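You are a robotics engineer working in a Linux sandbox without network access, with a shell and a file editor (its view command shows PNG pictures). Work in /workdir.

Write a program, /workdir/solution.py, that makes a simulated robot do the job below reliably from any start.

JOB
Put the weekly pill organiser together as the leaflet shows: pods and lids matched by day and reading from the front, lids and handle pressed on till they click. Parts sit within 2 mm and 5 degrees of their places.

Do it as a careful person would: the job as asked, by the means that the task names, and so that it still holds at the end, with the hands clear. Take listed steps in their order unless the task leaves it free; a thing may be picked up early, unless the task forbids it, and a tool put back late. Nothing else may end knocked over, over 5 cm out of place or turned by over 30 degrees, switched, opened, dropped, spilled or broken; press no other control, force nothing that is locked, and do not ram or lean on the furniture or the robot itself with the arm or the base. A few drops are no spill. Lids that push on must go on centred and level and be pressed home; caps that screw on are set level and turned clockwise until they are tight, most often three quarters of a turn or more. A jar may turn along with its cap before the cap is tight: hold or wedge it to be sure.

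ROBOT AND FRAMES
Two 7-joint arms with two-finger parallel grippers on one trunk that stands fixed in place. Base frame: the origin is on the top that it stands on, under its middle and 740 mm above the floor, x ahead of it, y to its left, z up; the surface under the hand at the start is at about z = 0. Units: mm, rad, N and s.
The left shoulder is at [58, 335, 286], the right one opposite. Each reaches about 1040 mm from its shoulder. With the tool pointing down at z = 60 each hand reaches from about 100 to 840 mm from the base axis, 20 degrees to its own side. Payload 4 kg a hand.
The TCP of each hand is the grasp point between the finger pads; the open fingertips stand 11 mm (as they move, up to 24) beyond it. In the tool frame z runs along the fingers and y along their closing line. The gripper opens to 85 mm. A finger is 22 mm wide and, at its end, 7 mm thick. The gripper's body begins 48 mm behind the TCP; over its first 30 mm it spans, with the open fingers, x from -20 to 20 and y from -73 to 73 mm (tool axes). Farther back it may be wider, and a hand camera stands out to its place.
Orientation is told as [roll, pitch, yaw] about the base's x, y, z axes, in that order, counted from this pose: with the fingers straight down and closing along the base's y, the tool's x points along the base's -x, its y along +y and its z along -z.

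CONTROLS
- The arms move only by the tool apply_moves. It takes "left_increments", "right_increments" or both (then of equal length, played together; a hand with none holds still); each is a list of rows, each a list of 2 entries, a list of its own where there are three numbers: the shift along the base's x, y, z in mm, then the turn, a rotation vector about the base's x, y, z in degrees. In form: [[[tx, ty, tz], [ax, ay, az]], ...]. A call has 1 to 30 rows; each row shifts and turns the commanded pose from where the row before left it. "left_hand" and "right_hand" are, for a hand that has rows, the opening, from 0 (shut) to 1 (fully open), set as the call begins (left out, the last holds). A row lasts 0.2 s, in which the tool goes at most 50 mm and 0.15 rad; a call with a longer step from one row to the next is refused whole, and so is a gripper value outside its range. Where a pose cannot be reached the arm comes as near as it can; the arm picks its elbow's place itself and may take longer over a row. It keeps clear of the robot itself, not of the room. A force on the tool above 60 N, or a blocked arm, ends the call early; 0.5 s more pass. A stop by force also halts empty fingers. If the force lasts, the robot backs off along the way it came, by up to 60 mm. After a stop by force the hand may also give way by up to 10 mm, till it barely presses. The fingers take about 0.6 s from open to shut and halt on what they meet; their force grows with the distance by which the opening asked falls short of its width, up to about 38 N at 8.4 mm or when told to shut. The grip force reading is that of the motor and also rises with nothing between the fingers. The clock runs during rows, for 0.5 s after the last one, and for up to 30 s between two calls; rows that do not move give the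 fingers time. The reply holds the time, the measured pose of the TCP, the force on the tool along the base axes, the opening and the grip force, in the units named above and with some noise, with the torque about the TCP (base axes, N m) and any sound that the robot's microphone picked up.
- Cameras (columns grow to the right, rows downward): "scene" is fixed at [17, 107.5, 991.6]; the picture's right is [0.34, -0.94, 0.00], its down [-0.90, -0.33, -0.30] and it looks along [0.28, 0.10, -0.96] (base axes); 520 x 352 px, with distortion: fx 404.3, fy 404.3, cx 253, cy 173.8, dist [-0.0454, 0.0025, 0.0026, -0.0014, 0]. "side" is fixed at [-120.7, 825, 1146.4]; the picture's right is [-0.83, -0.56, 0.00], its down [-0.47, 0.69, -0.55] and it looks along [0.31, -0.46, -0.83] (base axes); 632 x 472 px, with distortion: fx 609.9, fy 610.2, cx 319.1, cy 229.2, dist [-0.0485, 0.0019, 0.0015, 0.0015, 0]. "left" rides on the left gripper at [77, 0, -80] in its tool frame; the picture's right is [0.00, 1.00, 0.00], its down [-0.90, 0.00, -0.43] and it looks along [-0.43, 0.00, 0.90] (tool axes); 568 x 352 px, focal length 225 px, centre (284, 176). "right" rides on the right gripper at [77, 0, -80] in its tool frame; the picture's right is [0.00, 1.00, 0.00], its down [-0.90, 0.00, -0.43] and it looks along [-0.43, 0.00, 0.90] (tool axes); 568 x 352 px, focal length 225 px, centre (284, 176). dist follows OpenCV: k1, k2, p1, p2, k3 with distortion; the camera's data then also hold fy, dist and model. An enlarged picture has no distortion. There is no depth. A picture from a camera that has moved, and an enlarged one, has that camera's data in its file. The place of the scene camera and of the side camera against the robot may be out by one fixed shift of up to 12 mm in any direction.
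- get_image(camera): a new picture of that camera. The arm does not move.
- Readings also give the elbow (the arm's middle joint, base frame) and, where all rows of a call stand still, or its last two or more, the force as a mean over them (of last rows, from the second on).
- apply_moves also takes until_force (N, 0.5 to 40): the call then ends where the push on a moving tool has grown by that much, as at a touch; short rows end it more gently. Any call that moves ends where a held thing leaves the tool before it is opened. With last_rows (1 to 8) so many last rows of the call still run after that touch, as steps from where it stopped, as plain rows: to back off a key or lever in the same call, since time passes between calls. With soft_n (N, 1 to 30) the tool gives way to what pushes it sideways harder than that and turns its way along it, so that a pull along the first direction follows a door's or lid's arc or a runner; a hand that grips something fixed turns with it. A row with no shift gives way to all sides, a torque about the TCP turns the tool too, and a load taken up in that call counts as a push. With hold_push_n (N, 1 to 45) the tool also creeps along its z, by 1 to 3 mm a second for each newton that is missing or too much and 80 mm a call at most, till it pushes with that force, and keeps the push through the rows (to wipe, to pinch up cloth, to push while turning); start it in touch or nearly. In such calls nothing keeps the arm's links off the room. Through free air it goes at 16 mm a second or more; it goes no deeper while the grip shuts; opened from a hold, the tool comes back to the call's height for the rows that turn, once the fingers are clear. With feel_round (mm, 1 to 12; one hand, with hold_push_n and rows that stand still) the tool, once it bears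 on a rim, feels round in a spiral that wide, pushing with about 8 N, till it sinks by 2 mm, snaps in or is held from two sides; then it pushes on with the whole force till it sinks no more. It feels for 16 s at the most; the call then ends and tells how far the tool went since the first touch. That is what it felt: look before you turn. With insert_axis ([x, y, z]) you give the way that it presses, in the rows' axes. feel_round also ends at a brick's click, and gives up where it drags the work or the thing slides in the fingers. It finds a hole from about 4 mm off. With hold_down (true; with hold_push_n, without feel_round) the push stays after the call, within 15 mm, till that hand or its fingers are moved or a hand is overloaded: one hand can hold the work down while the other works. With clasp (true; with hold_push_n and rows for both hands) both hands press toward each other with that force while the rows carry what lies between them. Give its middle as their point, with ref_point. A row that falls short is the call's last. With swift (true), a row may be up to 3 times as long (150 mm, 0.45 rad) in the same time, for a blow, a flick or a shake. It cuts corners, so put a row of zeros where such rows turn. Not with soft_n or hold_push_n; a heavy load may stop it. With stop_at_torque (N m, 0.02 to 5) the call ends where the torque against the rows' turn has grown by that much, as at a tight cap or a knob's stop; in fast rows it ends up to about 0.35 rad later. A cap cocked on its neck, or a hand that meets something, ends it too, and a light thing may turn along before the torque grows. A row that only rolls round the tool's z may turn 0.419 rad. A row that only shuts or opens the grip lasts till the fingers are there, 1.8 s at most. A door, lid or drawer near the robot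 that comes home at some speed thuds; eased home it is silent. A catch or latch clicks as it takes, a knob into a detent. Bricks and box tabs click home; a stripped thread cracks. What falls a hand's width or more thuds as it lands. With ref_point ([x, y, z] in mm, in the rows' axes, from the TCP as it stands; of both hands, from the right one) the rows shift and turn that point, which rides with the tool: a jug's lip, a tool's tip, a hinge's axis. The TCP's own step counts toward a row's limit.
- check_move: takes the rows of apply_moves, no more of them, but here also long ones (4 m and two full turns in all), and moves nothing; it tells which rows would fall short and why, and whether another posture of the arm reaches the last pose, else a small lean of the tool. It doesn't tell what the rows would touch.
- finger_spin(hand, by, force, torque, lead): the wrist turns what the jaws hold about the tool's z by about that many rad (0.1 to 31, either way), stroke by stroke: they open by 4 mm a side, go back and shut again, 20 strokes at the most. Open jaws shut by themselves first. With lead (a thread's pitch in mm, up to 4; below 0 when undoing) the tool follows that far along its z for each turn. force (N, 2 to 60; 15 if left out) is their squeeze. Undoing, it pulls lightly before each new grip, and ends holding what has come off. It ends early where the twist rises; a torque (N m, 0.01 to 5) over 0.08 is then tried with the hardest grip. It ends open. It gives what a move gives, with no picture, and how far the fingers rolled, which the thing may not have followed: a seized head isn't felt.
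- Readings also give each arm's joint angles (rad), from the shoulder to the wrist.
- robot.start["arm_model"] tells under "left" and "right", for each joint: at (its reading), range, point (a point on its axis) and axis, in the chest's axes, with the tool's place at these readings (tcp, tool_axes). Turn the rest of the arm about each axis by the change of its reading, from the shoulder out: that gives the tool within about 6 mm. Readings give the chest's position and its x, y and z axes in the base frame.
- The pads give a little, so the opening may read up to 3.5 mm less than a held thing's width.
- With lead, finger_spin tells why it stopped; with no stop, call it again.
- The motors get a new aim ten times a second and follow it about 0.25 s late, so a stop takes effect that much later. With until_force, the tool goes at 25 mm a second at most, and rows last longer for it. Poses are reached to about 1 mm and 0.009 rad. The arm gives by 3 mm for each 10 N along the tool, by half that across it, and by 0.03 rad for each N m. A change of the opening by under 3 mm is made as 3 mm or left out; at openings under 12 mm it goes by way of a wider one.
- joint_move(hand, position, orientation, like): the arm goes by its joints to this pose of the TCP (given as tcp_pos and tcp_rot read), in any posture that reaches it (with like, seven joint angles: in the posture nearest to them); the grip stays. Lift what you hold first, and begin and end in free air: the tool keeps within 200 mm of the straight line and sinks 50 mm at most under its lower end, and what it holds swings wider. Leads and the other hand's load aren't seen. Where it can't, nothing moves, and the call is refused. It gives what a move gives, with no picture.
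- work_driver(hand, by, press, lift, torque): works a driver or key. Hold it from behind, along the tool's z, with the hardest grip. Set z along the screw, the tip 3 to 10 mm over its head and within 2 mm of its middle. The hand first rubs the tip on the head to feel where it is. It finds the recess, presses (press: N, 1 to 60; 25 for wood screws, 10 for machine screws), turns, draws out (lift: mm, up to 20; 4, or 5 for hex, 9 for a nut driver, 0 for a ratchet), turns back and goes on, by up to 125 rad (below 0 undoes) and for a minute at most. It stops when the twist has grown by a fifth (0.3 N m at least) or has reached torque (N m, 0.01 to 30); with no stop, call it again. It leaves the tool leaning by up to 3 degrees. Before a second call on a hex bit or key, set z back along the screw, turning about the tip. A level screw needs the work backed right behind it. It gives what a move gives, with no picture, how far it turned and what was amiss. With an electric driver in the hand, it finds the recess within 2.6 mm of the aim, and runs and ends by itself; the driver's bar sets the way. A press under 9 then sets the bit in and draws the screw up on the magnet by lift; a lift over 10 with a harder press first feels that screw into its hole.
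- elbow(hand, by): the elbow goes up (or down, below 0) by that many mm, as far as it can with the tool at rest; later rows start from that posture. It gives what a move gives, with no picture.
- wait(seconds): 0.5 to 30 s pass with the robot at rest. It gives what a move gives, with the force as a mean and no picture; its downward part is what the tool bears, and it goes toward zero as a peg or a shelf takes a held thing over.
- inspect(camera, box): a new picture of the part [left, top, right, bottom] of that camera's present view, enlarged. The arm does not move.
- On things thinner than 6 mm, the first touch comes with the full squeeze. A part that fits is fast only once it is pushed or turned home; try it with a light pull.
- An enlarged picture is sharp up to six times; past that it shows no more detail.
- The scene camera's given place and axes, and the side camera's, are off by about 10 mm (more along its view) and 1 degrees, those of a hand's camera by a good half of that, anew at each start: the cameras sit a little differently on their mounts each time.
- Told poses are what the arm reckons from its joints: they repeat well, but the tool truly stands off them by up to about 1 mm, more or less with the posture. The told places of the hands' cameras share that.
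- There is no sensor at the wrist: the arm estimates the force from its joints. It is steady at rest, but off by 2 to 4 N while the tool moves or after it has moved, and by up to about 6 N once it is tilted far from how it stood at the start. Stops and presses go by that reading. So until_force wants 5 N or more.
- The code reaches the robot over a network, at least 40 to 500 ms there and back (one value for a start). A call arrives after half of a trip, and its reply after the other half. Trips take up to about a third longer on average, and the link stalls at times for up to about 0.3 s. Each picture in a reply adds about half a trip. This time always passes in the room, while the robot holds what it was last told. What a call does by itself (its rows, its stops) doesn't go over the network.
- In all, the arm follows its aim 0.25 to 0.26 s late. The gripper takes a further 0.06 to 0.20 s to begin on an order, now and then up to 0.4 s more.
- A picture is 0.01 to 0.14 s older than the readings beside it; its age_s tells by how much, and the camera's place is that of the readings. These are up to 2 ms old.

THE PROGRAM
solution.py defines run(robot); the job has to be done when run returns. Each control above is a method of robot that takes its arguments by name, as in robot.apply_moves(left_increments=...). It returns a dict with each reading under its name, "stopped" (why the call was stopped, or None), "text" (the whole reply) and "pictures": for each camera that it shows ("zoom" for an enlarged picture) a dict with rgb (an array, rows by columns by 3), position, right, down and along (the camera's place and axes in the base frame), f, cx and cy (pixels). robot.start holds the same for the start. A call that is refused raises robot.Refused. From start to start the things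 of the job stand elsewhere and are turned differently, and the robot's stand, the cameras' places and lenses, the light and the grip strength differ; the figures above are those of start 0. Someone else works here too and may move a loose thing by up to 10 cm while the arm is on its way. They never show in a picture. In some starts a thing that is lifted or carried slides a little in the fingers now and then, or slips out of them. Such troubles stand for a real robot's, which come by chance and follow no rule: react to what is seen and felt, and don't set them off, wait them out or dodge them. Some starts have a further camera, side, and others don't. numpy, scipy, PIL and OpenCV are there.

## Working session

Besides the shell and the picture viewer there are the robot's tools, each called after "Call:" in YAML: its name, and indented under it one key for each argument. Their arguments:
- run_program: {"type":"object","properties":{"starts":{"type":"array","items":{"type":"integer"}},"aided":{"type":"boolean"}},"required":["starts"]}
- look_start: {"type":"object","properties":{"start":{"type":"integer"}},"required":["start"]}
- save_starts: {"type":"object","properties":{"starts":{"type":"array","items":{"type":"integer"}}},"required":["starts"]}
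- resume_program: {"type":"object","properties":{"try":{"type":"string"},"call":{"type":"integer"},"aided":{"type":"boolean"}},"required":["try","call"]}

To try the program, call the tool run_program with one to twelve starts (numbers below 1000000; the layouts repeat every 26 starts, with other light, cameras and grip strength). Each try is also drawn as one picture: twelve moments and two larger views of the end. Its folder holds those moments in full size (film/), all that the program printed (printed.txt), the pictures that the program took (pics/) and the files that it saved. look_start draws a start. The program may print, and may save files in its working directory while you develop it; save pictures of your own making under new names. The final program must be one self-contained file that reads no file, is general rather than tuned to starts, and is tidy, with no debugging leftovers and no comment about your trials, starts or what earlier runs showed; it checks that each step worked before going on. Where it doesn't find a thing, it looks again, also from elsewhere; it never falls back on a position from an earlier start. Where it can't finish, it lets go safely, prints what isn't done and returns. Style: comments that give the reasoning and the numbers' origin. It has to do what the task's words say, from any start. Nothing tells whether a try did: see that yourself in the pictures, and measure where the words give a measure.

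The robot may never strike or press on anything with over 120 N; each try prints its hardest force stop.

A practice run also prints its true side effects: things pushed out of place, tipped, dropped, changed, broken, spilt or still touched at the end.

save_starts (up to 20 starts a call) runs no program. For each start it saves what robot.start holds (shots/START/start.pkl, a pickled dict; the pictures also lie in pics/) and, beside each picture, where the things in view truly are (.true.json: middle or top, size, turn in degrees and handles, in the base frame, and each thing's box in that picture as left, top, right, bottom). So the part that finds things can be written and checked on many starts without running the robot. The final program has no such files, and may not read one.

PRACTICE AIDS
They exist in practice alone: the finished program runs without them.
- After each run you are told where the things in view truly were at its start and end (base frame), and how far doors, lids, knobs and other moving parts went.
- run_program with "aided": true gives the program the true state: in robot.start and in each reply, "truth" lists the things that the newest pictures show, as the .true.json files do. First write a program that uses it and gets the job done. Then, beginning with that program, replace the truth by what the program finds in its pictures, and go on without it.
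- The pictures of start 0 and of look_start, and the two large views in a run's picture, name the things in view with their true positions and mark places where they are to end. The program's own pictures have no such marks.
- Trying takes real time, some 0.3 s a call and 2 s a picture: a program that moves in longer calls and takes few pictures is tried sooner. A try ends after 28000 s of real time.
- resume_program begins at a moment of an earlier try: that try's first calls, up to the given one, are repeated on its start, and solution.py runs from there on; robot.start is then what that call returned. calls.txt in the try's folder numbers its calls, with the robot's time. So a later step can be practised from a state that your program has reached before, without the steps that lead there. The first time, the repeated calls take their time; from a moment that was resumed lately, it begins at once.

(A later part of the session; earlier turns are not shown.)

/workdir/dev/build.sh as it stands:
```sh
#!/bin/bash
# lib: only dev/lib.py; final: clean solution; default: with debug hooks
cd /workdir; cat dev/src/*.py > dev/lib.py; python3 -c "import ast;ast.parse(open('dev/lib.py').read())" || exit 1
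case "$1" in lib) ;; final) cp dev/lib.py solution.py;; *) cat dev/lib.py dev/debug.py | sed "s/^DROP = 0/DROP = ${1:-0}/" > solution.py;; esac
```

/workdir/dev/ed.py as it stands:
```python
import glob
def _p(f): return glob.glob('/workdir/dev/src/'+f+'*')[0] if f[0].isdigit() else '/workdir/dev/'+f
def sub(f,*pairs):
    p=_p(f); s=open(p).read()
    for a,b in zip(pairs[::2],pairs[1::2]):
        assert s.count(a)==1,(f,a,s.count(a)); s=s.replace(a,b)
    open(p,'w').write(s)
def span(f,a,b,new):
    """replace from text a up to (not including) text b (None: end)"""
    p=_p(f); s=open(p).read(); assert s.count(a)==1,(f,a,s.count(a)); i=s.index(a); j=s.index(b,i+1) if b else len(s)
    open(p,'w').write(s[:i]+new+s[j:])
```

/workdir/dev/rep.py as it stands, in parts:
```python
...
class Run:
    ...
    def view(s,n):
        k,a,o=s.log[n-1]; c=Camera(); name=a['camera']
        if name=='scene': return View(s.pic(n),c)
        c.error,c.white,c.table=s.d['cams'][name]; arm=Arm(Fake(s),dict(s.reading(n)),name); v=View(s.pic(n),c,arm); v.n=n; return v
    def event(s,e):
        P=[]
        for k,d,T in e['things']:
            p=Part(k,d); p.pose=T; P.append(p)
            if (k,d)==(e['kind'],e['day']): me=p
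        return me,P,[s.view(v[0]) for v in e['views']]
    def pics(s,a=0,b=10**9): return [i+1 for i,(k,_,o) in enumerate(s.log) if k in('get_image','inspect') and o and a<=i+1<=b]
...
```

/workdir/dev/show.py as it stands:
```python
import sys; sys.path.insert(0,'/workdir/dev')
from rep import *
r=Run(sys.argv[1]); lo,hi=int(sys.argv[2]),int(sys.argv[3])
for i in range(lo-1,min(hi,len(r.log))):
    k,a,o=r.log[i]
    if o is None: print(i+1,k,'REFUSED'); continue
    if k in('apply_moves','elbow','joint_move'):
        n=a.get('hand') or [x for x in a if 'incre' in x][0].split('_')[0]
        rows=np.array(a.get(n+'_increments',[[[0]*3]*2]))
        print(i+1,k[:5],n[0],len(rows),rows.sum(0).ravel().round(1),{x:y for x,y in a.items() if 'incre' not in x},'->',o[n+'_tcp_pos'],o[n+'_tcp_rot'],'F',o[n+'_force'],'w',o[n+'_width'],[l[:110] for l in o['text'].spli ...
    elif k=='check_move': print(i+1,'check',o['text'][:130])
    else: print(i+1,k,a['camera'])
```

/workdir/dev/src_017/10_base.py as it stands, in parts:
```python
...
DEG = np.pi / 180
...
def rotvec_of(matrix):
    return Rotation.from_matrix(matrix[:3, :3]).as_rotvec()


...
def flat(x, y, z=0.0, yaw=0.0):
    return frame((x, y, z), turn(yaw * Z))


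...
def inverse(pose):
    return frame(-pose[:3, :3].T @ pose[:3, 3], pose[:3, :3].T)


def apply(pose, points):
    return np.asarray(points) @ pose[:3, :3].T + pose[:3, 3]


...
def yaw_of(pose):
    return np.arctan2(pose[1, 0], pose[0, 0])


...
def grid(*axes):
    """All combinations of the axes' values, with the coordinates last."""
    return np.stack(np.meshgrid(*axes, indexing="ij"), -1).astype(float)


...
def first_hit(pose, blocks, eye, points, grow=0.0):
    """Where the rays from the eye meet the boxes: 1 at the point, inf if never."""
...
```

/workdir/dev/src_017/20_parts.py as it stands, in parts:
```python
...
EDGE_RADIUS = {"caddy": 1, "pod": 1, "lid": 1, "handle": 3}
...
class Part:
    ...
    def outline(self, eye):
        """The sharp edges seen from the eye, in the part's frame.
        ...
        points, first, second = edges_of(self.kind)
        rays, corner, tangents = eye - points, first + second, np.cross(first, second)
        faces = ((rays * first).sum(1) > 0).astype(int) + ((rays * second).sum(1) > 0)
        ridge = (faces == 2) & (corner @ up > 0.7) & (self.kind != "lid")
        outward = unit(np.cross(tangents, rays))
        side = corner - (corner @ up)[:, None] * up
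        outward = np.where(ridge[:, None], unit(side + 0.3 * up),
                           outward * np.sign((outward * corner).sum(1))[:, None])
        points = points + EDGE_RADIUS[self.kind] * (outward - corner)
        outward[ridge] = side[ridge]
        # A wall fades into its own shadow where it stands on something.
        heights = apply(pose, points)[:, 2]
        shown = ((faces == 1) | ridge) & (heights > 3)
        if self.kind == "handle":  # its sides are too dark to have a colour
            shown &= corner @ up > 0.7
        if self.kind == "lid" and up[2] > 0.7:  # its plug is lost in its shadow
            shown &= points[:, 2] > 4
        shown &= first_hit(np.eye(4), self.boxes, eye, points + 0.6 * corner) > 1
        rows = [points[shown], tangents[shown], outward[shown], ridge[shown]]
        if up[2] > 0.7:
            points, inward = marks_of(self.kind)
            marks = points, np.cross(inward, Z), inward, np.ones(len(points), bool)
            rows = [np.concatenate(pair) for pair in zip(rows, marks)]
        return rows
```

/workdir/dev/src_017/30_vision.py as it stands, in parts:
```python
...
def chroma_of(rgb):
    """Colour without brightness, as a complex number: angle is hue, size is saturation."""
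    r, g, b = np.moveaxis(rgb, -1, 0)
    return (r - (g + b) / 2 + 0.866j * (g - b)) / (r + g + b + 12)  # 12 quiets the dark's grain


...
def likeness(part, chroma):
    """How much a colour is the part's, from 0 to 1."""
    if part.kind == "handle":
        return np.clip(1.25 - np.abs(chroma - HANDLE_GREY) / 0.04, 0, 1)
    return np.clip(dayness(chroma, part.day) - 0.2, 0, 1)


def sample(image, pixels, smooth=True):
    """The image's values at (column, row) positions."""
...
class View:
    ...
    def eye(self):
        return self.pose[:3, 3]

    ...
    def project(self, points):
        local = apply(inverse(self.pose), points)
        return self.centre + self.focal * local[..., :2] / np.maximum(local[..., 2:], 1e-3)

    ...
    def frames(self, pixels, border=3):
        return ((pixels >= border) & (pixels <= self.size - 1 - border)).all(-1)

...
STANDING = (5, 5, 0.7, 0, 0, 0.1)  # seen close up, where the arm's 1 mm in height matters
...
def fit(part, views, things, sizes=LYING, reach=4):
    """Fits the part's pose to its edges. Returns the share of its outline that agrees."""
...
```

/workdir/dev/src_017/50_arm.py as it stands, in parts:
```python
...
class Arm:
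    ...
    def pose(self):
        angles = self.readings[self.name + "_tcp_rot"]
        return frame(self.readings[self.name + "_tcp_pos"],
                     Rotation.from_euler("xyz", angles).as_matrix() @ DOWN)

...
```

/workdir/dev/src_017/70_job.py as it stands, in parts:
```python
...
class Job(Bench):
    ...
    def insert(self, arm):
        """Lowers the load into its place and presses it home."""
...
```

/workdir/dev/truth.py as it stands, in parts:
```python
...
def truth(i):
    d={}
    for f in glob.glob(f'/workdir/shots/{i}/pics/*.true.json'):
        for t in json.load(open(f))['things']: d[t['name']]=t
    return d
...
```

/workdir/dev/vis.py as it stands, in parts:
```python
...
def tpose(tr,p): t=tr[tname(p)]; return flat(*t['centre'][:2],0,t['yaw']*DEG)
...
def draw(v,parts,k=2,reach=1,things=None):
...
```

View /tmp/a.png

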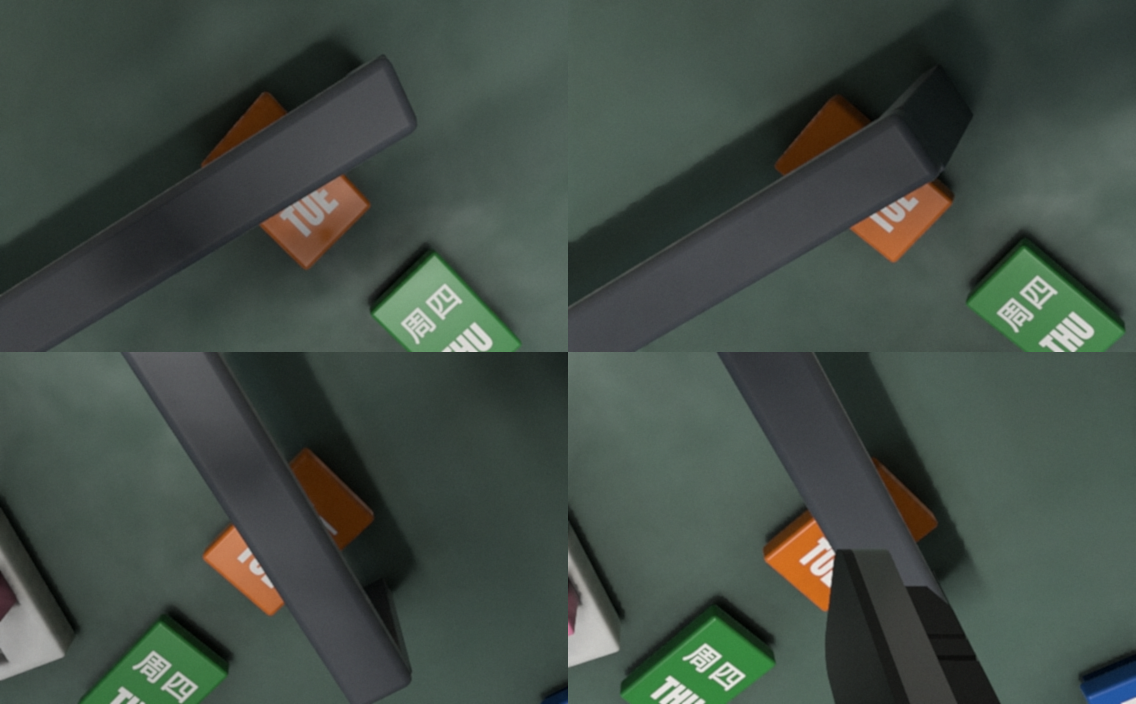

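```bash
cd /workdir/dev; grep -v '^$' ../runs/017_start55/printed.txt | grep -n -A70 '^handle' | grep -v 'pressed\|felt' | cut -c1-150 | head -40; cat > /tmp/a.py <<'EOF'
import sys; sys.path.insert(0,'/workdir/dev')
from rep import *
r=Run('017_start55'); ims=[]
for e in r.ev:
    if e['n']>740 and e['n']<800:
        d=inverse(e['before'])@e['after']
        print(e['n'],e['kind'],round(e['score'],2),e['sizes'],d[:3,3],rotvec_of(d)/DEG, e['after'][:3,3], round(yaw_of(e['after'])/DEG,1))
print(r.pics(740,930))
EOF
python3 /tmp/a.py
```

```text
55:handle right 20.0 0 False 999.1
56-   touch handle 27.44 0 [-0.49  1.27]
60-   track 724 handle SLID True 0 [-0.04 -1.25 -0.05] [ 0.    0.02 -0.78]
64-   track 735 handle SLID True 0 [ -0.04  -2.04 -12.47] [-0.03  1.36  1.01]
74:handle: the handle doesn't go in
75-   track 772 handle SLID True 0 [0.05 1.75 7.39] [ 0.03 -2.64 -0.76]
76:handle right 20.0 0 False 1174.3
77-   track 794 handle SLID True 0 [-0.   -0.66 -6.82] [ 0.   -0.59  0.02]
78-   touch handle 17.45 0 [0.42 0.97]
82-   track 808 handle SLID True 0 [ 0.01 -0.05 -3.08] [ 0.   -2.61  0.06]
89-   track 833 handle SLID True 0 [-0.84 -0.19  2.28] [ 0.03 -9.01  0.07]
93-   track 846 handle False 0.36
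97:handle: the handle doesn't go in
98-   track 858 handle False 0.43
99:handle right 20.0 0 False 1362.7
100-   track 887 handle SLID True 0 [ 0.01 -0.77  7.94] [ 0.   -1.94  0.32]
101-   touch handle 23.52 0 [0.8  0.73]
105-   track 900 handle SLID True 0 [ 0.05 -0.45 -1.99] [ -0.06 -10.07   0.21]
112-  ! 922 heard: pop
113-The organiser is together.
114-END {'check_move': 269, 'apply_moves': 486, 'joint_move': 9, 'get_image': 95, 'elbow': 9, 'inspect': 59} cpu 80
749 handle 0.65 (1.5, 1, 4, 0, 0.02, 0.01) [ 0.62 -0.02 -0.7 ] [ 0.   -1.11 -0.31] [170.33 122.93  44.13] -3.5
749 handle 0.66 (1.5, 1, 4, 0, 0.02, 0.01) [ 0.64 -0.03  3.07] [ 0.   -1.17 -0.31] [170.36 122.92  43.9 ] -3.5
749 handle 0.68 (1.5, 1, 4, 0, 0.02, 0.01) [ 0.57 -0.06  6.75] [ 0.   -1.08 -0.31] [170.3  122.9   43.58] -3.5
749 handle 0.78 (4, 1, 4, 0, 0.15, 0.01) [3.8  0.03 4.29] [ 0.02 -7.89 -0.16] [173.52 122.8   47.11] -3.4
749 handle 0.65 (1.5, 1, 0.3, 0, 0.004, 0.01) [ 0.04  0.02 -0.01] [ 0.   -0.08 -0.37] [169.76 123.    44.82] -3.6
749 caddy 0.69 (5, 5, 0.7, 0, 0, 0.1) [-3.81 -0.09 -0.06] [ 0.    0.   -0.17] [164.95 117.49  -0.08] -3.6
760 handle 0.82 (1.5, 1, 4, 0, 0.02, 0.01) [ 0.81 -0.2   3.58] [ 0.01 -1.48  0.34] [165.46 122.7   48.49] -3.3
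760 handle 0.82 (1.5, 1, 4, 0, 0.02, 0.01) [ 0.81 -0.22  7.37] [ 0.01 -1.52  0.34] [165.47 122.67  48.28] -3.3
760 handle 0.82 (1.5, 1, 4, 0, 0.02, 0.01) [ 0.8  -0.23 11.14] [ 0.01 -1.54  0.34] [165.47 122.64  48.05] -3.3
760 handle 0.8 (4, 1, 4, 0, 0.15, 0.01) [ 1.16 -0.21  5.11] [ 0.02 -2.54  0.47] [165.82 122.66  48.02] -3.2
760 handle 0.67 (1.5, 1, 0.3, 0, 0.004, 0.01) [ 0.03 -0.69  0.1 ] [ 0.   -0.06 -0.16] [164.65 122.27  45.01] -3.8
760 caddy 0.82 (5, 5, 0.7, 0, 0, 0.1) [-0.64  0.63 -0.16] [ 0.    0.   -0.17] [164.35 118.15  -0.24] -3.8
772 handle 0.73 (1.5, 1, 4, 0, 0.02, 0.01) [1.52 1.76 7.42] [ 0.03 -2.64 -0.76] [255.31   2.44  47.54] 29.1
772 handle 0.64 (1.5, 1, 4, 0, 0.02, 0.01) [1.54 1.35 9.42] [ 0.03 -2.72 -0.74] [255.53   2.08  45.54] 29.1
772 handle 0.63 (1.5, 1, 4, 0, 0.02, 0.01) [0.85 1.02 7.26] [ 0.02 -1.5  -0.06] [255.09   1.46  39.38] 29.8
772 handle 0.73 (4, 1, 4, 0, 0.15, 0.01) [3.29 1.06 5.77] [ 0.08 -6.82  0.1 ] [257.18   2.72  43.89] 29.9
784 handle 0.64 (5, 5, 0.7, 0, 0, 0.1) [-0.01  0.31 -0.01] [-0.    0.    1.49] [254.27   0.23  -0.01] 31.6
787 handle 0.86 (5, 5, 0.7, 0, 0, 0.1) [0.01 0.42 1.07] [ 0.   -0.   -0.02] [254.05   0.59   1.06] 31.6
794 handle 0.7 (1.5, 1, 4, 0, 0.02, 0.01) [ 0.33 -0.66 -6.82] [ 0.   -0.59  0.02] [165.58 123.64  38.08] -4.0
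794 handle 0.71 (1.5, 1, 4, 0, 0.02, 0.01) [ 0.34 -0.66 -2.96] [ 0.   -0.62  0.02] [165.59 123.64  37.94] -4.0
794 handle 0.71 (1.5, 1, 4, 0, 0.02, 0.01) [ 0.41 -0.67  0.82] [ 0.   -0.73  0.02] [165.65 123.62  37.72] -4.0
794 handle 0.71 (4, 1, 4, 0, 0.15, 0.01) [ 0.62 -0.67 -5.09] [ 0.   -0.96  0.04] [165.87 123.61  37.81] -4.0
794 caddy 0.77 (5, 5, 0.7, 0, 0, 0.1) [0.16 0.34 0.29] [0.   0.   0.01] [164.53 118.48   0.05] -3.8
797 handle 0.7 (1.5, 1, 4, 0, 0.02, 0.01) [ 0.72 -0.51 -1.69] [ 0.   -1.28 -0.14] [165.55 125.05  43.4 ] -4.0
797 handle 0.69 (1.5, 1, 4, 0, 0.02, 0.01) [ 0.76 -0.53  2.05] [ 0.   -1.39 -0.13] [165.6  125.02  43.14] -4.0
797 handle 0.69 (1.5, 1, 4, 0, 0.02, 0.01) [ 0.77 -0.53  5.86] [ 0.   -1.46 -0.12] [165.63 125.    42.94] -4.0
797 handle 0.7 (4, 1, 4, 0, 0.15, 0.01) [ 1.13 -0.57 -0.3 ] [-0.   -2.03 -0.07] [165.96 124.95  42.78] -3.9
797 handle 0.68 (1.5, 1, 0.3, 0, 0.004, 0.01) [ 0.01 -0.53 -0.04] [ 0.   -0.03 -0.08] [164.85 125.07  45.05] -3.9
797 caddy 0.81 (5, 5, 0.7, 0, 0, 0.1) [-0.41 -0.08 -0.16] [0.   0.   0.02] [164.12 118.43  -0.1 ] -3.8
[749, 760, 772, 783, 784, 787, 794, 797, 808, 811, 822, 833, 836, 846, 858, 864, 867, 870, 876, 877, 880, 887, 890, 900, 903, 914]
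```

```bash
cd /workdir/dev; cat > /tmp/a.py <<'EOF'
import sys; sys.path.insert(0,'/workdir/dev')
from rep import *
r=Run('017_start55'); ims={}
for e in r.ev:
    if e['n']>690 and e['n']<740:
        d=inverse(e['before'])@e['after']
        print(e['n'],e['kind'],round(e['score'],2),e['sizes'][2::2],d[:3,3],rotvec_of(d)/DEG, e['after'][:3,3], round(yaw_of(e['after'])/DEG,1))
        if e['kind']=='handle':
            me,P,V=r.event(e); me.pose=e['after']; ims[e['n']]=draw(V[-1],[me],1,1,P)
print(list(ims))
L=list(ims.values())
cv2.imwrite('/tmp/a.png',np.vstack([np.hstack(L[1:3]),np.hstack(L[3:5])]))
EOF
python3 /tmp/a.py; python3 show.py 017_start55 715 735 | cut -c1-330
```

```text
703 handle 0.68 (0.7, 0) [ 0.01 -0.35  1.7 ] [0.   0.   0.06] [412.44  95.99   1.2 ] 86.8
707 handle 0.88 (0.7, 0) [-0.    0.21 -0.87] [0.   0.   0.01] [412.23  96.     0.33] 86.8
714 handle 0.71 (4, 0.02) [ 0.36 -0.44 -3.91] [-0.   -0.65 -0.  ] [173.18 122.5   40.89] -3.6
714 handle 0.72 (4, 0.02) [ 0.46 -0.42 -0.16] [-0.   -0.81 -0.  ] [173.27 122.51  40.64] -3.6
714 handle 0.71 (4, 0.02) [ 0.38 -0.43  3.83] [ 0.   -0.69  0.01] [173.19 122.47  40.63] -3.6
714 handle 0.7 (4, 0.15) [ 0.8  -0.41 -2.31] [ 0.   -1.3   0.02] [173.62 122.5   40.49] -3.6
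714 handle 0.62 (0.3, 0.004) [-0.01  0.82  0.1 ] [-0.    0.04 -0.55] [172.88 123.76  44.9 ] -4.1
714 caddy 0.94 (0.7, 0) [ 0.5  -1.7   0.32] [ 0.    0.   -0.03] [172.76 115.05   0.05] -3.7
724 handle 0.58 (4, 0.02) [ 0.78 -0.36  3.95] [ 0.01 -1.43 -0.42] [173.18 120.91  48.65] -4.1
724 handle 0.57 (4, 0.02) [ 0.86 -0.38  6.58] [ 0.02 -1.58 -0.62] [173.26 120.88  47.28] -4.3
724 handle 0.6 (4, 0.02) [ 0.98 -1.52  2.81] [ 0.02 -1.75  0.68] [173.3  119.74  39.5 ] -3.0
724 handle 0.67 (4, 0.15) [ 4.24 -1.56 -0.8 ] [ 0.07 -7.31  0.66] [176.56 119.5   41.9 ] -3.0
724 handle 0.64 (0.3, 0.004) [-0.06 -1.25 -0.05] [ 0.    0.02 -0.78] [172.29 120.09  44.65] -4.5
724 caddy 0.93 (0.7, 0) [-0.1   0.13 -0.08] [ 0.    0.   -0.08] [172.67 115.19  -0.03] -3.8
735 handle 0.63 (4, 0.02) [-0.66 -0.55 -4.86] [-0.02  1.15  1.03] [172.47 120.12  39.8 ] -3.0
735 handle 0.79 (4, 0.02) [-0.78 -2.07 -8.46] [-0.03  1.36  1.01] [172.25 118.6   32.19] -3.0
735 handle 0.82 (4, 0.02) [-0.58 -2.09 -4.99] [-0.02  1.04  1.  ] [172.44 118.58  31.66] -3.1
735 handle 0.7 (4, 0.15) [-4.49 -0.86 -3.25] [-0.16  7.   -0.01] [168.63 120.09  39.39] -4.1
735 caddy 0.91 (0.7, 0) [-4.08  2.15  0.07] [0.   0.   0.24] [168.74 117.61   0.04] -3.5
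738 handle 0.81 (4, 0.02) [-0.23 -0.22 -0.63] [-0.    0.41  0.1 ] [168.23 123.01  44.26] -3.5
738 handle 0.82 (4, 0.02) [ 0.06 -0.22  2.44] [ 0.   -0.11  0.08] [168.52 122.98  43.33] -3.5
738 handle 0.83 (4, 0.02) [ 0.14 -0.24  6.09] [ 0.   -0.23  0.08] [168.59 122.95  42.98] -3.5
738 handle 0.81 (4, 0.15) [-0.27 -0.22  1.17] [-0.    0.47  0.07] [168.2  123.01  44.07] -3.5
738 handle 0.83 (0.3, 0.004) [-0.03 -0.19 -0.06] [0.   0.07 0.16] [168.44 123.03  44.83] -3.5
738 caddy 0.94 (0.7, 0) [ 0.03 -0.26 -0.06] [0.   0.   0.04] [168.76 117.35  -0.02] -3.5
[703, 707, 714, 724, 735, 738]
715 apply r 5 [  0.3  -2.5 -17.8  -0.   -0.    0.5] {} -> [172.6, 121.7, 104.7] [-0.004, 0.007, 3.09] F [-1.4, -1.2, 12.4] w 19.9 []
716 apply r 11 [  0.4  -1.5 -30.3  -0.2   0.4  -0.2] {'until_force': 7} -> [172.5, 121.5, 104.8] [-0.004, 0.007, 3.091] F [0.3, 0.6, 2.1] w 19.9 ['stopped in row 3 (right hand): the force on the tool changed by as much as was asked; the commanded pose now l']
717 apply r 8 [0. 0. 0. 0. 0. 0.] {'hold_push_n': 10, 'insert_axis': [0, 0, -1]} -> [173.5, 122.0, 104.8] [-0.002, 0.004, 3.091] F [-0.1, -0.8, 9.2] w 19.9 []
718 apply r 8 [0. 0. 0. 0. 0. 0.] {'hold_push_n': 38, 'insert_axis': [0, 0, -1], 'feel_round': 3} -> [165.3, 124.3, 96.8] [-0.01, 0.023, 3.079] F [-0.5, -0.6, 1.8] w 19.9 ['the right tool went since the first touch: [-8.3, 2.3, -8.1]', 'stopped in row 8 (right hand): it sank and bears again, or is held from two sides; the comman
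719 apply r 8 [0. 0. 0. 0. 0. 0.] {'hold_push_n': 10, 'insert_axis': [0, 0, -1]} -> [165.4, 124.8, 96.6] [-0.008, 0.023, 3.079] F [-0.8, -2.8, 10.7] w 19.9 []
720 apply r 3 [ 0.  0. 40.  0.  0.  0.] {} -> [165.4, 124.1, 132.4] [-0.007, 0.031, 3.077] F [0.2, -0.4, -1.6] w 19.9 []
721 apply r 2 [0.  0.7 4.2 0.1 0.5 0.1] {} -> [165.2, 124.7, 135.7] [-0.012, 0.023, 3.079] F [0.0, -0.1, -0.7] w 19.9 []
722 check every row is in reach
723 apply r 2 [  7.6  -4.6 -19.2  -0.4   1.3   0.5] {} -> [172.3, 120.3, 117.0] [-0.003, 0.0, 3.087] F [-1.2, -0.3, -0.6] w 19.9 []
724 get_image right
725 apply r 5 [  4.    1.1 -18.   -0.   -0.    0.7] {} -> [177.2, 121.5, 100.0] [-0.003, -0.01, 3.096] F [-0.5, -0.3, 3.2] w 19.9 []
726 apply r 9 [  0.   0. -25.   0.  -0.  -0.] {'until_force': 7} -> [179.0, 121.3, 91.7] [-0.005, -0.007, 3.096] F [2.1, 0.4, 2.6] w 19.9 ['stopped in row 6 (right hand): the force on the tool changed by as much as was asked; the commanded pose now l']
727 apply r 6 [  0.    0.  -17.4   0.   -0.   -0. ] {'until_force': 7} -> [178.9, 121.1, 91.7] [-0.005, -0.007, 3.096] F [2.7, 0.8, 1.9] w 19.9 ['stopped in row 3 (right hand): the force on the tool changed by as much as was asked; the commanded pose now l']
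728 apply r 8 [0. 0. 0. 0. 0. 0.] {'hold_push_n': 10, 'insert_axis': [0, 0, -1]} -> [178.8, 121.5, 91.7] [-0.003, -0.003, 3.098] F [3.5, -1.6, 8.3] w 19.9 []
729 apply r 8 [0. 0. 0. 0. 0. 0.] {'hold_push_n': 38, 'insert_axis': [0, 0, -1], 'feel_round': 3} -> [180.2, 123.8, 90.6] [-0.004, 0.0, 3.035] F [-2.6, 1.9, 7.6] w 19.9 ['the right tool went since the first touch: [1.4, 2.6, -0.9]']
730 apply r 8 [0. 0. 0. 0. 0. 0.] {'hold_push_n': 10, 'insert_axis': [0, 0, -1]} -> [180.4, 123.7, 90.6] [-0.004, 0.0, 3.034] F [-0.6, 1.5, 9.5] w 19.9 []
731 apply r 3 [ 0.  0. 40.  0.  0.  0.] {} -> [181.2, 123.2, 126.2] [-0.002, -0.003, 3.033] F [-0.2, 0.8, -0.6] w 19.9 []
732 apply r 2 [-0.8  0.5  4.4  0.1 -0.2  0.1] {} -> [180.2, 123.2, 130.5] [-0.002, -0.003, 3.033] F [0.2, 0.7, -0.8] w 19.9 []
733 check every row is in reach
734 apply r 2 [ -7.4  -2.1 -13.3  -0.2  -0.    3.7] {} -> [172.9, 121.3, 117.0] [0.003, 0.004, 3.094] F [-0.4, 0.0, 0.6] w 19.9 []
735 get_image right
```

View /tmp/a.png

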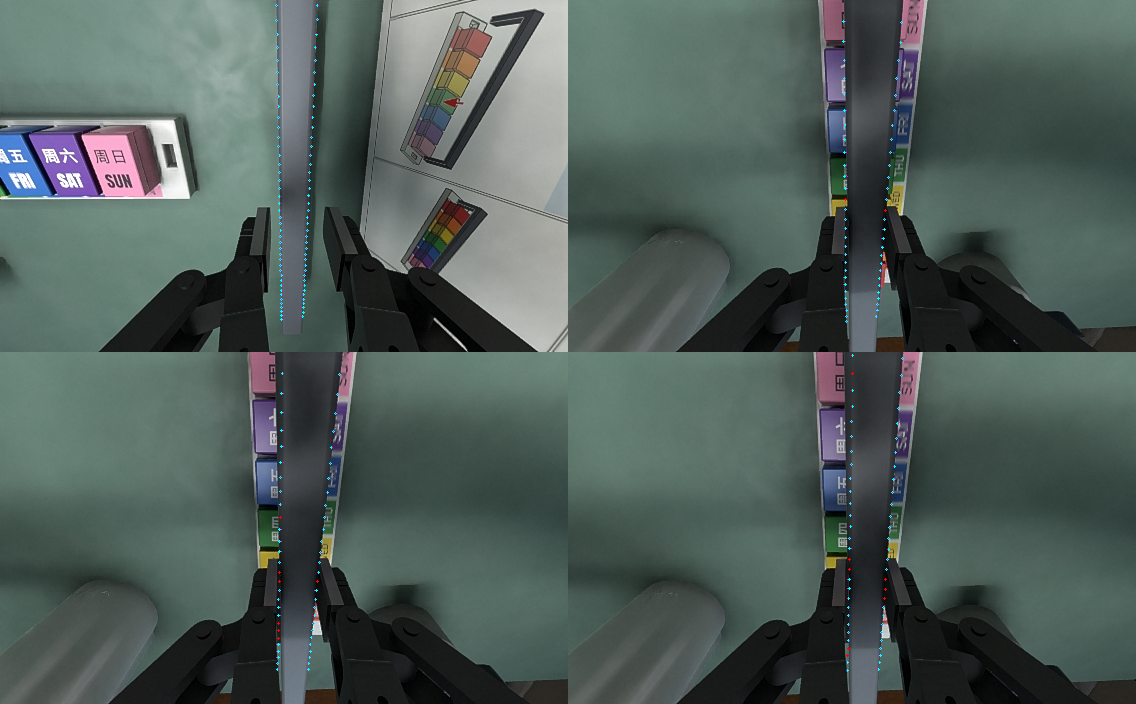

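```bash
cd /workdir/dev; cat > /tmp/a.py <<'EOF'
import sys; sys.path.insert(0,'/workdir/dev')
from rep import *
r=Run('017_start55'); L=[]
for e in r.ev:
    if e['kind']=='handle' and len(e['views'])==2:
        d=inverse(e['before'])@e['after']
        print(e['n'],e['kind'],round(e['score'],2),d[:3,3],rotvec_of(d)/DEG, e['after'][:3,3], round(yaw_of(e['after'])/DEG,1))
        me,P,V=r.event(e); me.pose=e['after']; L+=[cv2.resize(draw(v,[me],1,14,P),(426,264)) for v in V]
cv2.imwrite('/tmp/a.png',np.vstack([np.hstack(L[0:2]),np.hstack(L[2:4])]))
EOF
python3 /tmp/a.py; python3 show.py 017_start55 914 927 | cut -c1-300; grep -l 'pop' ../runs/*/printed.txt; cat ../runs/*/printed.txt | grep heard | sed 's/.*heard/heard/' | sort | uniq -c
```

```text
62 handle 0.63 [ 0.01  1.13 -0.49] [ 0.    0.   -0.39] [412.09  96.    -0.49] 86.7
703 handle 0.68 [ 0.01 -0.35  1.7 ] [0.   0.   0.06] [412.44  95.99   1.2 ] 86.8
784 handle 0.64 [-0.01  0.31 -0.01] [-0.    0.    1.49] [254.27   0.23  -0.01] 31.6
877 handle 0.84 [-0.    0.03  0.54] [ 0.    0.   -0.33] [202.52  -5.17   0.54] 29.4
914 get_image right
915 apply r 5 [ -4.    0.5 -18.2   0.    0.1   0.3] {} -> [165.7, 119.8, 92.8] [0.002, -0.202, 3.114] F [0.0, 0.8, 3.7] w 19.6 []
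916 apply r 9 [ -0.2  -0.8 -26.3   0.1   0.5  -0. ] {'until_force': 7} -> [165.2, 119.9, 89.5] [0.0, -0.204, 3.114] F [0.3, 0.9, 0.9] w 19.6 ['stopped in row 4 (right hand): the force on the tool changed by as much as was asked; the commanded pose now l']
917 apply r 8 [ -0.2  -0.7 -23.    0.    0.    0. ] {'until_force': 7} -> [165.9, 119.3, 82.4] [0.005, -0.223, 3.114] F [0.4, 0.5, -0.8] w 19.6 ['stopped in row 5 (right hand): the force on the tool changed by as much as was asked; the commanded pose now l']
918 apply r 6 [ -0.1  -0.5 -15.9   0.    0.    0. ] {'until_force': 7} -> [165.9, 118.8, 82.5] [-0.004, -0.218, 3.115] F [-0.7, 0.3, -0.7] w 19.6 ['stopped in row 3 (right hand): the force on the tool changed by as much as was asked; the commanded pose now l']
919 apply r 8 [0. 0. 0. 0. 0. 0.] {'hold_push_n': 10, 'insert_axis': [0, 0, -1]} -> [168.7, 119.9, 77.7] [-0.002, -0.224, 3.115] F [4.5, -0.7, 9.4] w 19.6 []
920 apply r 8 [0. 0. 0. 0. 0. 0.] {'hold_push_n': 38, 'insert_axis': [0, 0, -1], 'feel_round': 3} -> [173.2, 119.6, 66.3] [-0.003, -0.169, 3.112] F [-0.3, 1.3, 3.0] w 19.6 ['the right tool went since the first touch: [4.6, -0.3, -11.1]', 'stopped in row 8 (right hand): it sank and bears again, or is
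921 apply r 8 [0. 0. 0. 0. 0. 0.] {'hold_push_n': 38, 'insert_axis': [0, 0, -1]} -> [173.3, 119.9, 65.1] [-0.005, -0.169, 3.114] F [-2.4, -9.5, 37.2] w 19.6 ['heard: snap']
922 apply r 1 [0. 0. 0. 0. 0. 0.] {'right_hand': 0.3482352941176471} -> [173.4, 119.6, 66.1] [-0.005, -0.169, 3.114] F [0.0, 0.8, -0.4] w 29.2 ['heard: pop']
923 apply r 2 [ 6.7 -0.4 39.4  0.   0.   0. ] {} -> [179.9, 119.0, 85.9] [-0.007, -0.168, 3.114] F [-0.5, 1.3, 0.2] w 29.2 []
924 apply r 2 [ 0.1  0.5 18.6 -0.1  0.1  0. ] {} -> [180.1, 119.3, 104.3] [0.0, -0.173, 3.112] F [-0.5, 1.1, -0.1] w 29.2 []
925 check every row is in reach
926 apply r 16 [ 185.2 -503.1  225.5   -0.3   -9.7   -8.4] {} -> [364.3, -383.5, 329.7] [0.006, -0.002, 2.96] F [-0.3, 0.4, -0.8] w 29.2 []
927 joint r 1 [0 0 0 0 0 0] {'hand': 'right', 'position': [364.3, -383.5, 329.7], 'orientation': [0.006, -0.002, 2.96], 'like': [-0.173, 0, 0, 1.792, 0, 1.356, -0.009]} -> [364.0, -383.7, 329.8] [0.006, -0.002, 2.962] F [-0.4, 0.5, -0.9] w 29.2 []
../runs/017_start55/printed.txt
      1 heard: pop
      1 heard: snap', 'stopped in row 3 (right hand): it sank and bears again, or is held from two sides; the commanded pose is now the measured one']
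      1 heard: snap', 'stops so far: 1, the hardest at 60 N']
      3 heard: thud
```

View /tmp/a.png

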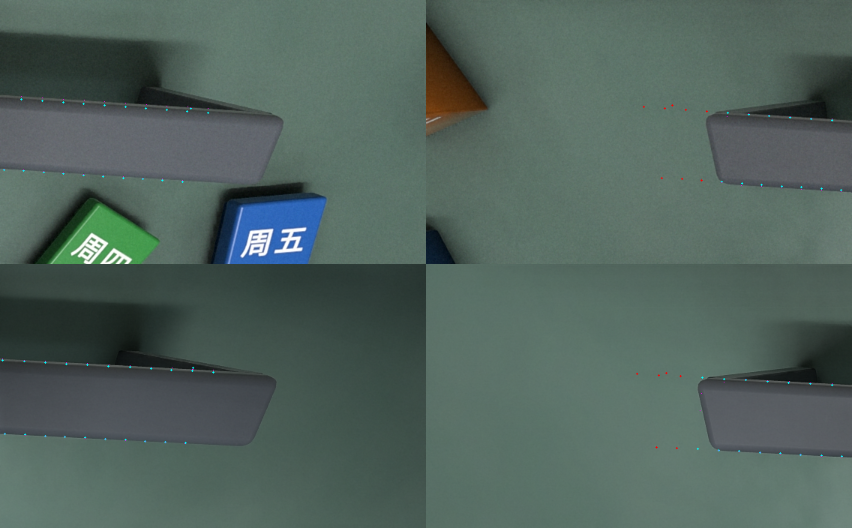

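```bash
cd /workdir/dev; cat truth.py; cat > gaugestat.py <<'EOF'
import sys; sys.path.insert(0,'/workdir/dev')
from rep import *
from truth import truth
for d in sorted(glob.glob('/workdir/runs/01[67]_*')):
    r=Run(d.split('/')[-1]); tr=truth(r.s%26); out=[]
    for e in r.ev:
        if e['kind']=='handle' and len(e['views'])==2:
            me,P,V=r.event(e); me.pose=e['before']
            n=[(np.abs(me.outline(v.eye)[1][:,1])>.9).sum() for v in V]
            T=tpose(tr,me); f=lambda p: round(float((inverse(T)@p)[0,3]),1)
            a=fit(me,V,P,STANDING,14)
            out.append(f"{e['n']} n{n[0]} {f(e['before'])}>{f(e['after'])} now {f(me.pose)} ({a:.2f})")
    print(d[-11:],' | '.join(out))
EOF
python3 gaugestat.py
```

```text
import json,glob
def truth(i):
    d={}
    for f in glob.glob(f'/workdir/shots/{i}/pics/*.true.json'):
        for t in json.load(open(f))['things']: d[t['name']]=t
    return d
if __name__=='__main__':
  for i in range(26):
    d=truth(i)
    def s(n):
        if n not in d: return '   ---   '
        t=d[n]; return '%4d,%4d,%4d'%(t['centre'][0],t['centre'][1],t['yaw'])+('!' if t['tilt'] else '')
    C='red orange yellow green blue purple pink'.split()
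    print(i,'caddy',s('pill caddy'),d['pill caddy']['size'],'handle',s('caddy handle'),d['caddy handle']['size'], len(d))
    print('   pods',' | '.join(s(c+' day pod') for c in C))
    print('   lids',' | '.join(s(c+' pod lid') for c in C))
016_start32 57 n0 -0.8>-0.8 now -0.8 (0.78) | 663 n0 -0.8>-0.8 now -0.8 (0.74)
016_start33 60 n0 -0.4>-0.4 now -0.4 (0.80) | 525 n0 -0.4>-0.4 now -0.4 (0.67)
016_start35 60 n0 1.2>1.2 now 1.2 (0.76) | 481 n0 1.2>1.2 now 1.2 (0.81)
016_start37 61 n0 0.7>0.7 now 0.7 (0.76) | 582 n0 0.7>0.7 now 0.7 (0.80)
016_start38 61 n0 -0.3>-0.3 now -0.3 (0.76) | 540 n0 -0.3>-0.3 now -0.3 (0.82)
016_start40 56 n0 -0.3>-0.3 now -0.3 (0.76) | 646 n0 -0.3>-0.3 now -0.3 (0.65)
016_start41 61 n0 0.8>0.8 now 0.8 (0.76) | 779 n0 0.8>0.8 now 0.8 (0.63)
016_start42 62 n0 -0.1>-0.1 now -0.1 (0.85) | 496 n0 -0.1>-0.1 now -0.1 (0.82)
016_start43 59 n0 1.3>1.3 now 1.3 (0.76) | 513 n0 1.3>1.3 now 1.3 (0.78)
016_start45 64 n0 3.1>3.1 now 3.1 (0.75) | 540 n0 -2.2>-2.2 now -2.2 (0.40) | 562 n0 -10.2>-10.2 now -10.2 (0.00) | 591 n0 -4.5>-4.5 now -4.5 (0.64) | 627 n0 -133.1>-131.3 now -133.3 (0.67) | 652 n0 -132.0>-132.2 now -132.2 (0.70)
016_start48 62 n0 -1.5>-1.3 now -1.5 (0.82) | 495 n0 -1.3>-1.3 now -1.3 (0.74)
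016_start51 59 n0 -0.5>-0.5 now -0.5 (0.84) | 523 n0 -0.5>-0.5 now -0.5 (0.59)
017_start52 59 n0 2.6>2.5 now 2.5 (0.77) | 558 n0 2.5>2.6 now 2.6 (0.80)
017_start53 66 n0 -0.6>-0.6 now -0.6 (0.74) | 501 n0 -0.6>-0.6 now -0.6 (0.74)
017_start54 62 n0 -2.1>-2.1 now -2.1 (0.86) | 104 n0 -2.1>-2.1 now -2.1 (0.73)
017_start55 62 n0 -19.0>-19.0 now -19.0 (0.62) | 703 n0 -19.0>-19.0 now -19.0 (0.67) | 784 n0 85.1>84.9 now 84.9 (0.64) | 877 n0 93.0>93.0 now 93.0 (0.84)
017_start56 59 n0 2.1>2.1 now 2.1 (0.79) | 510 n0 2.1>2.1 now 2.1 (0.70)
017_start57 61 n0 -9.5>-9.5 now -9.5 (0.73) | 524 n0 -9.5>-9.5 now -9.5 (0.73)
017_start58 59 n0 -0.5>-0.4 now -0.5 (0.80)
017_start65 60 n0 -3.0>-3.0 now -3.0 (0.69) | 613 n0 -3.0>-3.0 now -3.0 (0.83)
017_start66 56 n0 14.4>14.4 now 14.4 (0.72) | 731 n0 14.4>14.4 now 14.4 (0.75)
017_start67 60 n0 -0.5>-0.5 now -0.5 (0.76) | 619 n0 -0.5>-0.5 now -0.5 (0.63)
017_start71 64 n0 2.5>2.6 now 2.6 (0.84) | 543 n0 2.6>2.6 now 2.7 (0.78)
017_start72 60 n0 -1.0>-1.0 now -1.0 (0.74) | 608 n0 -1.0>-1.0 now -1.0 (0.72)
```

```bash
cd /workdir/dev; cat > /tmp/e.py <<'EOF'
from ed import *
sub('20',
"""        points = points + EDGE_RADIUS[self.kind] * (outward - corner)
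""",
"""        shown = first_hit(np.eye(4), self.boxes, eye, points + 0.3 * corner) > 1
        points = points + EDGE_RADIUS[self.kind] * (outward - corner)
""",
"""        heights = apply(pose, points)[:, 2]
        shown = ((faces == 1) | ridge) & (heights > 3)
""",
"""        shown &= ((faces == 1) | ridge) & (apply(pose, points)[:, 2] > 3)
""",
"""        shown &= first_hit(np.eye(4), self.boxes, eye, points + 0.6 * corner) > 1
""","")
EOF
PYTHONPATH=. python3 /tmp/e.py; ./build.sh lib; python3 gaugestat.py | cut -c1-200; cat retrack.py
```

```text
016_start32 57 n10 -0.8>-0.8 now -0.8 (0.84) | 663 n10 -0.8>-0.8 now -0.1 (0.80)
016_start33 60 n10 -0.4>-0.4 now 1.1 (0.76) | 525 n10 -0.4>-0.4 now 1.6 (0.65)
016_start35 60 n10 1.2>1.2 now 1.0 (0.87) | 481 n10 1.2>1.2 now 1.6 (0.80)
016_start37 61 n10 0.7>0.7 now 0.6 (0.85) | 582 n10 0.7>0.7 now -0.2 (0.82)
016_start38 61 n10 -0.3>-0.3 now 0.6 (0.88) | 540 n10 -0.3>-0.3 now 0.6 (0.81)
016_start40 56 n10 -0.3>-0.3 now -0.0 (0.79) | 646 n10 -0.3>-0.3 now 0.7 (0.85)
016_start41 61 n10 0.8>0.8 now -0.5 (0.79) | 779 n10 0.8>0.8 now -0.2 (0.85)
016_start42 62 n10 -0.1>-0.1 now 0.5 (0.87) | 496 n10 -0.1>-0.1 now 0.6 (0.86)
016_start43 59 n10 1.3>1.3 now 0.2 (0.87) | 513 n10 1.3>1.3 now 0.2 (0.82)
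016_start45 64 n10 3.1>3.1 now -0.2 (0.78) | 540 n10 -2.2>-2.2 now -2.8 (0.34) | 562 n10 -10.2>-10.2 now -9.7 (0.03) | 591 n0 -4.5>-4.5 now -4.5 (0.69) | 627 n0 -133.1>-131.3 now -133.5 (0.62) | 652 n
016_start48 62 n10 -1.5>-1.3 now -1.7 (0.81) | 495 n10 -1.3>-1.3 now 0.7 (0.82)
016_start51 59 n10 -0.5>-0.5 now -0.4 (0.81) | 523 n10 -0.5>-0.5 now 0.6 (0.83)
017_start52 59 n10 2.6>2.5 now 0.7 (0.82) | 558 n10 2.5>2.6 now 1.0 (0.84)
017_start53 66 n10 -0.6>-0.6 now -0.2 (0.80) | 501 n10 -0.6>-0.6 now 0.0 (0.80)
017_start54 62 n10 -2.1>-2.1 now -1.5 (0.82) | 104 n10 -2.1>-2.1 now 0.6 (0.81)
017_start55 62 n10 -19.0>-19.0 now -19.0 (0.56) | 703 n10 -19.0>-19.0 now -19.0 (0.62) | 784 n10 85.1>84.9 now 94.1 (0.82) | 877 n10 93.0>93.0 now 92.9 (0.80)
017_start56 59 n10 2.1>2.1 now 0.6 (0.77) | 510 n10 2.1>2.1 now 0.8 (0.80)
017_start57 61 n10 -9.5>-9.5 now -0.4 (0.83) | 524 n10 -9.5>-9.5 now -2.5 (0.73)
017_start58 59 n10 -0.5>-0.4 now 0.5 (0.85)
017_start65 60 n10 -3.0>-3.0 now 0.9 (0.85) | 613 n10 -3.0>-3.0 now 0.7 (0.88)
017_start66 56 n10 14.4>14.4 now 14.4 (0.65) | 731 n10 14.4>14.4 now -0.9 (0.84)
017_start67 60 n10 -0.5>-0.5 now 0.1 (0.89) | 619 n10 -0.5>-0.5 now 0.2 (0.81)
017_start71 64 n10 2.5>2.6 now 0.8 (0.86) | 543 n10 2.6>2.6 now 0.9 (0.84)
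017_start72 60 n10 -1.0>-1.0 now 0.0 (0.76) | 608 n10 -1.0>-1.0 now -1.2 (0.77)
"""Re-runs every recorded track with the present code and lists the changes."""
import sys; sys.path.insert(0,'/workdir/dev')
from rep import *
import glob
def one(d):
    r=Run(d.split('/')[-1]); out=[]; votes=[]
    for e in r.ev:
        me,P,V=r.event(e); cad=[p for p in P if p.kind=='caddy'][0]
        for p in P:
            if p is not cad and gap(p.pose,cad.pose@p.seat)[0]<4: p.hand_to(cad)
        if e['ok']:
            me.pose=e['after']
            if not colour_matches(me,V,P): out.append(('colour fails',d[-11:],e['n'],me.name))
            if me.kind=='lid' and tuple(e['sizes'])==SLID: votes.append(front_vote(me,V[0],P))
        else:
            s=[]
            for reach in (4,9):
                me.pose=e['before']; s.append(round(float(fit(me,V,P,e['sizes'],reach)),2))
            out.append(('was false',d[-11:],e['n'],me.name,s,(inverse(e['before'])@me.pose)[:3,3].round(1)))
    return out,votes
from multiprocessing import Pool
with Pool(2) as p:
    for o,v in p.imap(one,[d for d in sorted(glob.glob('/workdir/runs/'+sys.argv[1]+'_*')) if '015_start32' not in d]):
        print(dict(Counter(v)),end=' ')
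        for x in o: print('\n',*x)
```

```bash
cd /workdir/dev; cat > gaugestat.py <<'EOF'
import sys; sys.path.insert(0,'/workdir/dev')
from rep import *
from truth import truth
def overhang(handle, view, end):
    xs=np.arange(-40,40.1,0.5)
    pts=apply(handle.pose, grid(end*(142+xs),np.arange(-4,5),[63])[:,:,0])
    px=view.project(pts); rgb=sample(view.rgb,px).mean(1)
    own=likeness(handle,chroma_of(rgb)-view.camera.white)
    fall=lambda v,w:-ndimage.gaussian_filter1d(v,w,axis=0,order=1,mode='nearest')
    s=np.linalg.norm(fall(rgb,1.2),axis=-1)*np.clip(fall(own,3),0,1)
    return xs[s.argmax()], xs[fall(own,2).argmax()], round(float(fall(own,2).max()*5),2),view.frames(px).mean()
for d in sorted(glob.glob('/workdir/runs/01[67]_*')):
    r=Run(d.split('/')[-1]); tr=truth(r.s%26); out=[]
    for e in r.ev:
        if e['kind']=='handle' and len(e['views'])==2:
            me,P,V=r.event(e); me.pose=e['after']
            T=tpose(tr,me); f=lambda p: round(float((inverse(T)@p)[0,3]),1)
            a,b=[overhang(me,v,s) for v,s in zip(V,(-1,1))]
            out.append(f"{f(me.pose@flat((b[0]-a[0])/2,0))} L{a[0]+b[0]} / {f(me.pose@flat((b[1]-a[1])/2,0))} L{a[1]+b[1]} q{min(a[2],b[2])}")
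    print(d[-11:],' | '.join(out))
EOF
python3 gaugestat.py | cut -c1-250
```

```text
016_start32 -0.8 L-4.0 / -0.6 L-4.5 q0.93 | -0.1 L-3.5 / -0.1 L-4.5 q0.93
016_start33 -0.9 L-5.0 / -0.1 L-4.5 q0.87 | -1.1 L-4.5 / -1.1 L-4.5 q0.96
016_start35 1.2 L-1.0 / 0.9 L-0.5 q0.98 | 1.7 L2.0 / 1.7 L2.0 q0.93
016_start37 9.7 L16.0 / 0.9 L-1.5 q0.47 | -0.1 L0.5 / -0.3 L0.0 q0.96
016_start38 0.7 L-1.0 / 0.7 L-1.0 q0.76 | 0.7 L1.0 / 0.7 L1.0 q0.91
016_start40 -0.1 L-3.5 / -0.1 L-3.5 q0.89 | 0.4 L-1.5 / 0.4 L-1.5 q0.97
016_start41 -0.5 L-0.5 / -0.5 L-1.5 q0.96 | -0.2 L0.0 / -0.2 L-1.0 q0.98
016_start42 0.4 L-4.0 / 0.7 L-3.5 q0.96 | 0.7 L-3.5 / 0.7 L-3.5 q0.9
016_start43 0.3 L-1.0 / 0.0 L-1.5 q0.77 | 0.1 L-2.5 / 0.3 L-3.0 q0.95
016_start45 0.1 L-3.0 / -0.4 L-3.0 q0.94 | 0.0 L-6.5 / -0.2 L-7.0 q0.85 | -0.2 L-55.0 / 0.0 L-54.5 q0.85 | -4.5 L4.0 / -4.3 L2.5 q0.62 | -133.3 L13.0 / -133.3 L11.0 q0.47 | -131.9 L0.5 / -131.9 L0.5 q0.9
016_start48 0.9 L-4.5 / 1.2 L-5.0 q0.93 | 1.2 L-3.0 / 0.9 L-3.5 q0.94
016_start51 -0.5 L1.0 / -0.5 L0.0 q0.98 | 0.5 L-1.0 / 0.5 L-1.0 q0.95
017_start52 0.8 L-3.5 / 1.0 L-4.0 q0.88 | 1.1 L-4.0 / 1.1 L-4.0 q0.95
017_start53 -0.3 L-2.5 / -0.3 L-2.5 q0.9 | 0.2 L-2.5 / -0.1 L-3.0 q0.93
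017_start54 -1.6 L1.0 / -1.3 L0.5 q0.92 | 0.4 L-3.0 / 0.4 L-3.0 q0.9
017_start55 0.7 L-0.5 / 0.7 L-0.5 q0.92 | -1.5 L-3.0 / -1.5 L-3.0 q0.95 | 94.2 L-1.0 / 94.2 L-1.0 q0.91 | 89.0 L13.0 / 89.0 L13.0 q0.86
017_start56 0.8 L-1.5 / 0.8 L-1.5 q0.95 | 0.8 L-3.5 / 0.8 L-3.5 q0.93
017_start57 -0.3 L-3.5 / -0.3 L-3.5 q0.92 | -0.3 L-3.5 / -0.5 L-4.0 q0.91
017_start58 0.6 L-4.0 / 0.6 L-4.0 q0.96
017_start65 0.8 L-1.5 / 0.8 L-1.5 q0.61 | 0.8 L0.5 / 0.8 L0.5 q0.89
017_start66 0.4 L-4.0 / 0.4 L-4.0 q0.92 | -0.9 L0.5 / -0.9 L0.5 q0.95
017_start67 -0.3 L-1.5 / -0.3 L-2.5 q0.96 | -0.0 L-1.0 / 0.2 L-1.5 q0.82
017_start71 1.1 L-3.0 / 0.8 L-3.5 q0.9 | 0.8 L-2.5 / 0.8 L-2.5 q0.93
017_start72 0.0 L-2.0 / -0.2 L-2.5 q0.94 | -1.2 L-3.5 / -1.0 L-4.0 q0.95
```

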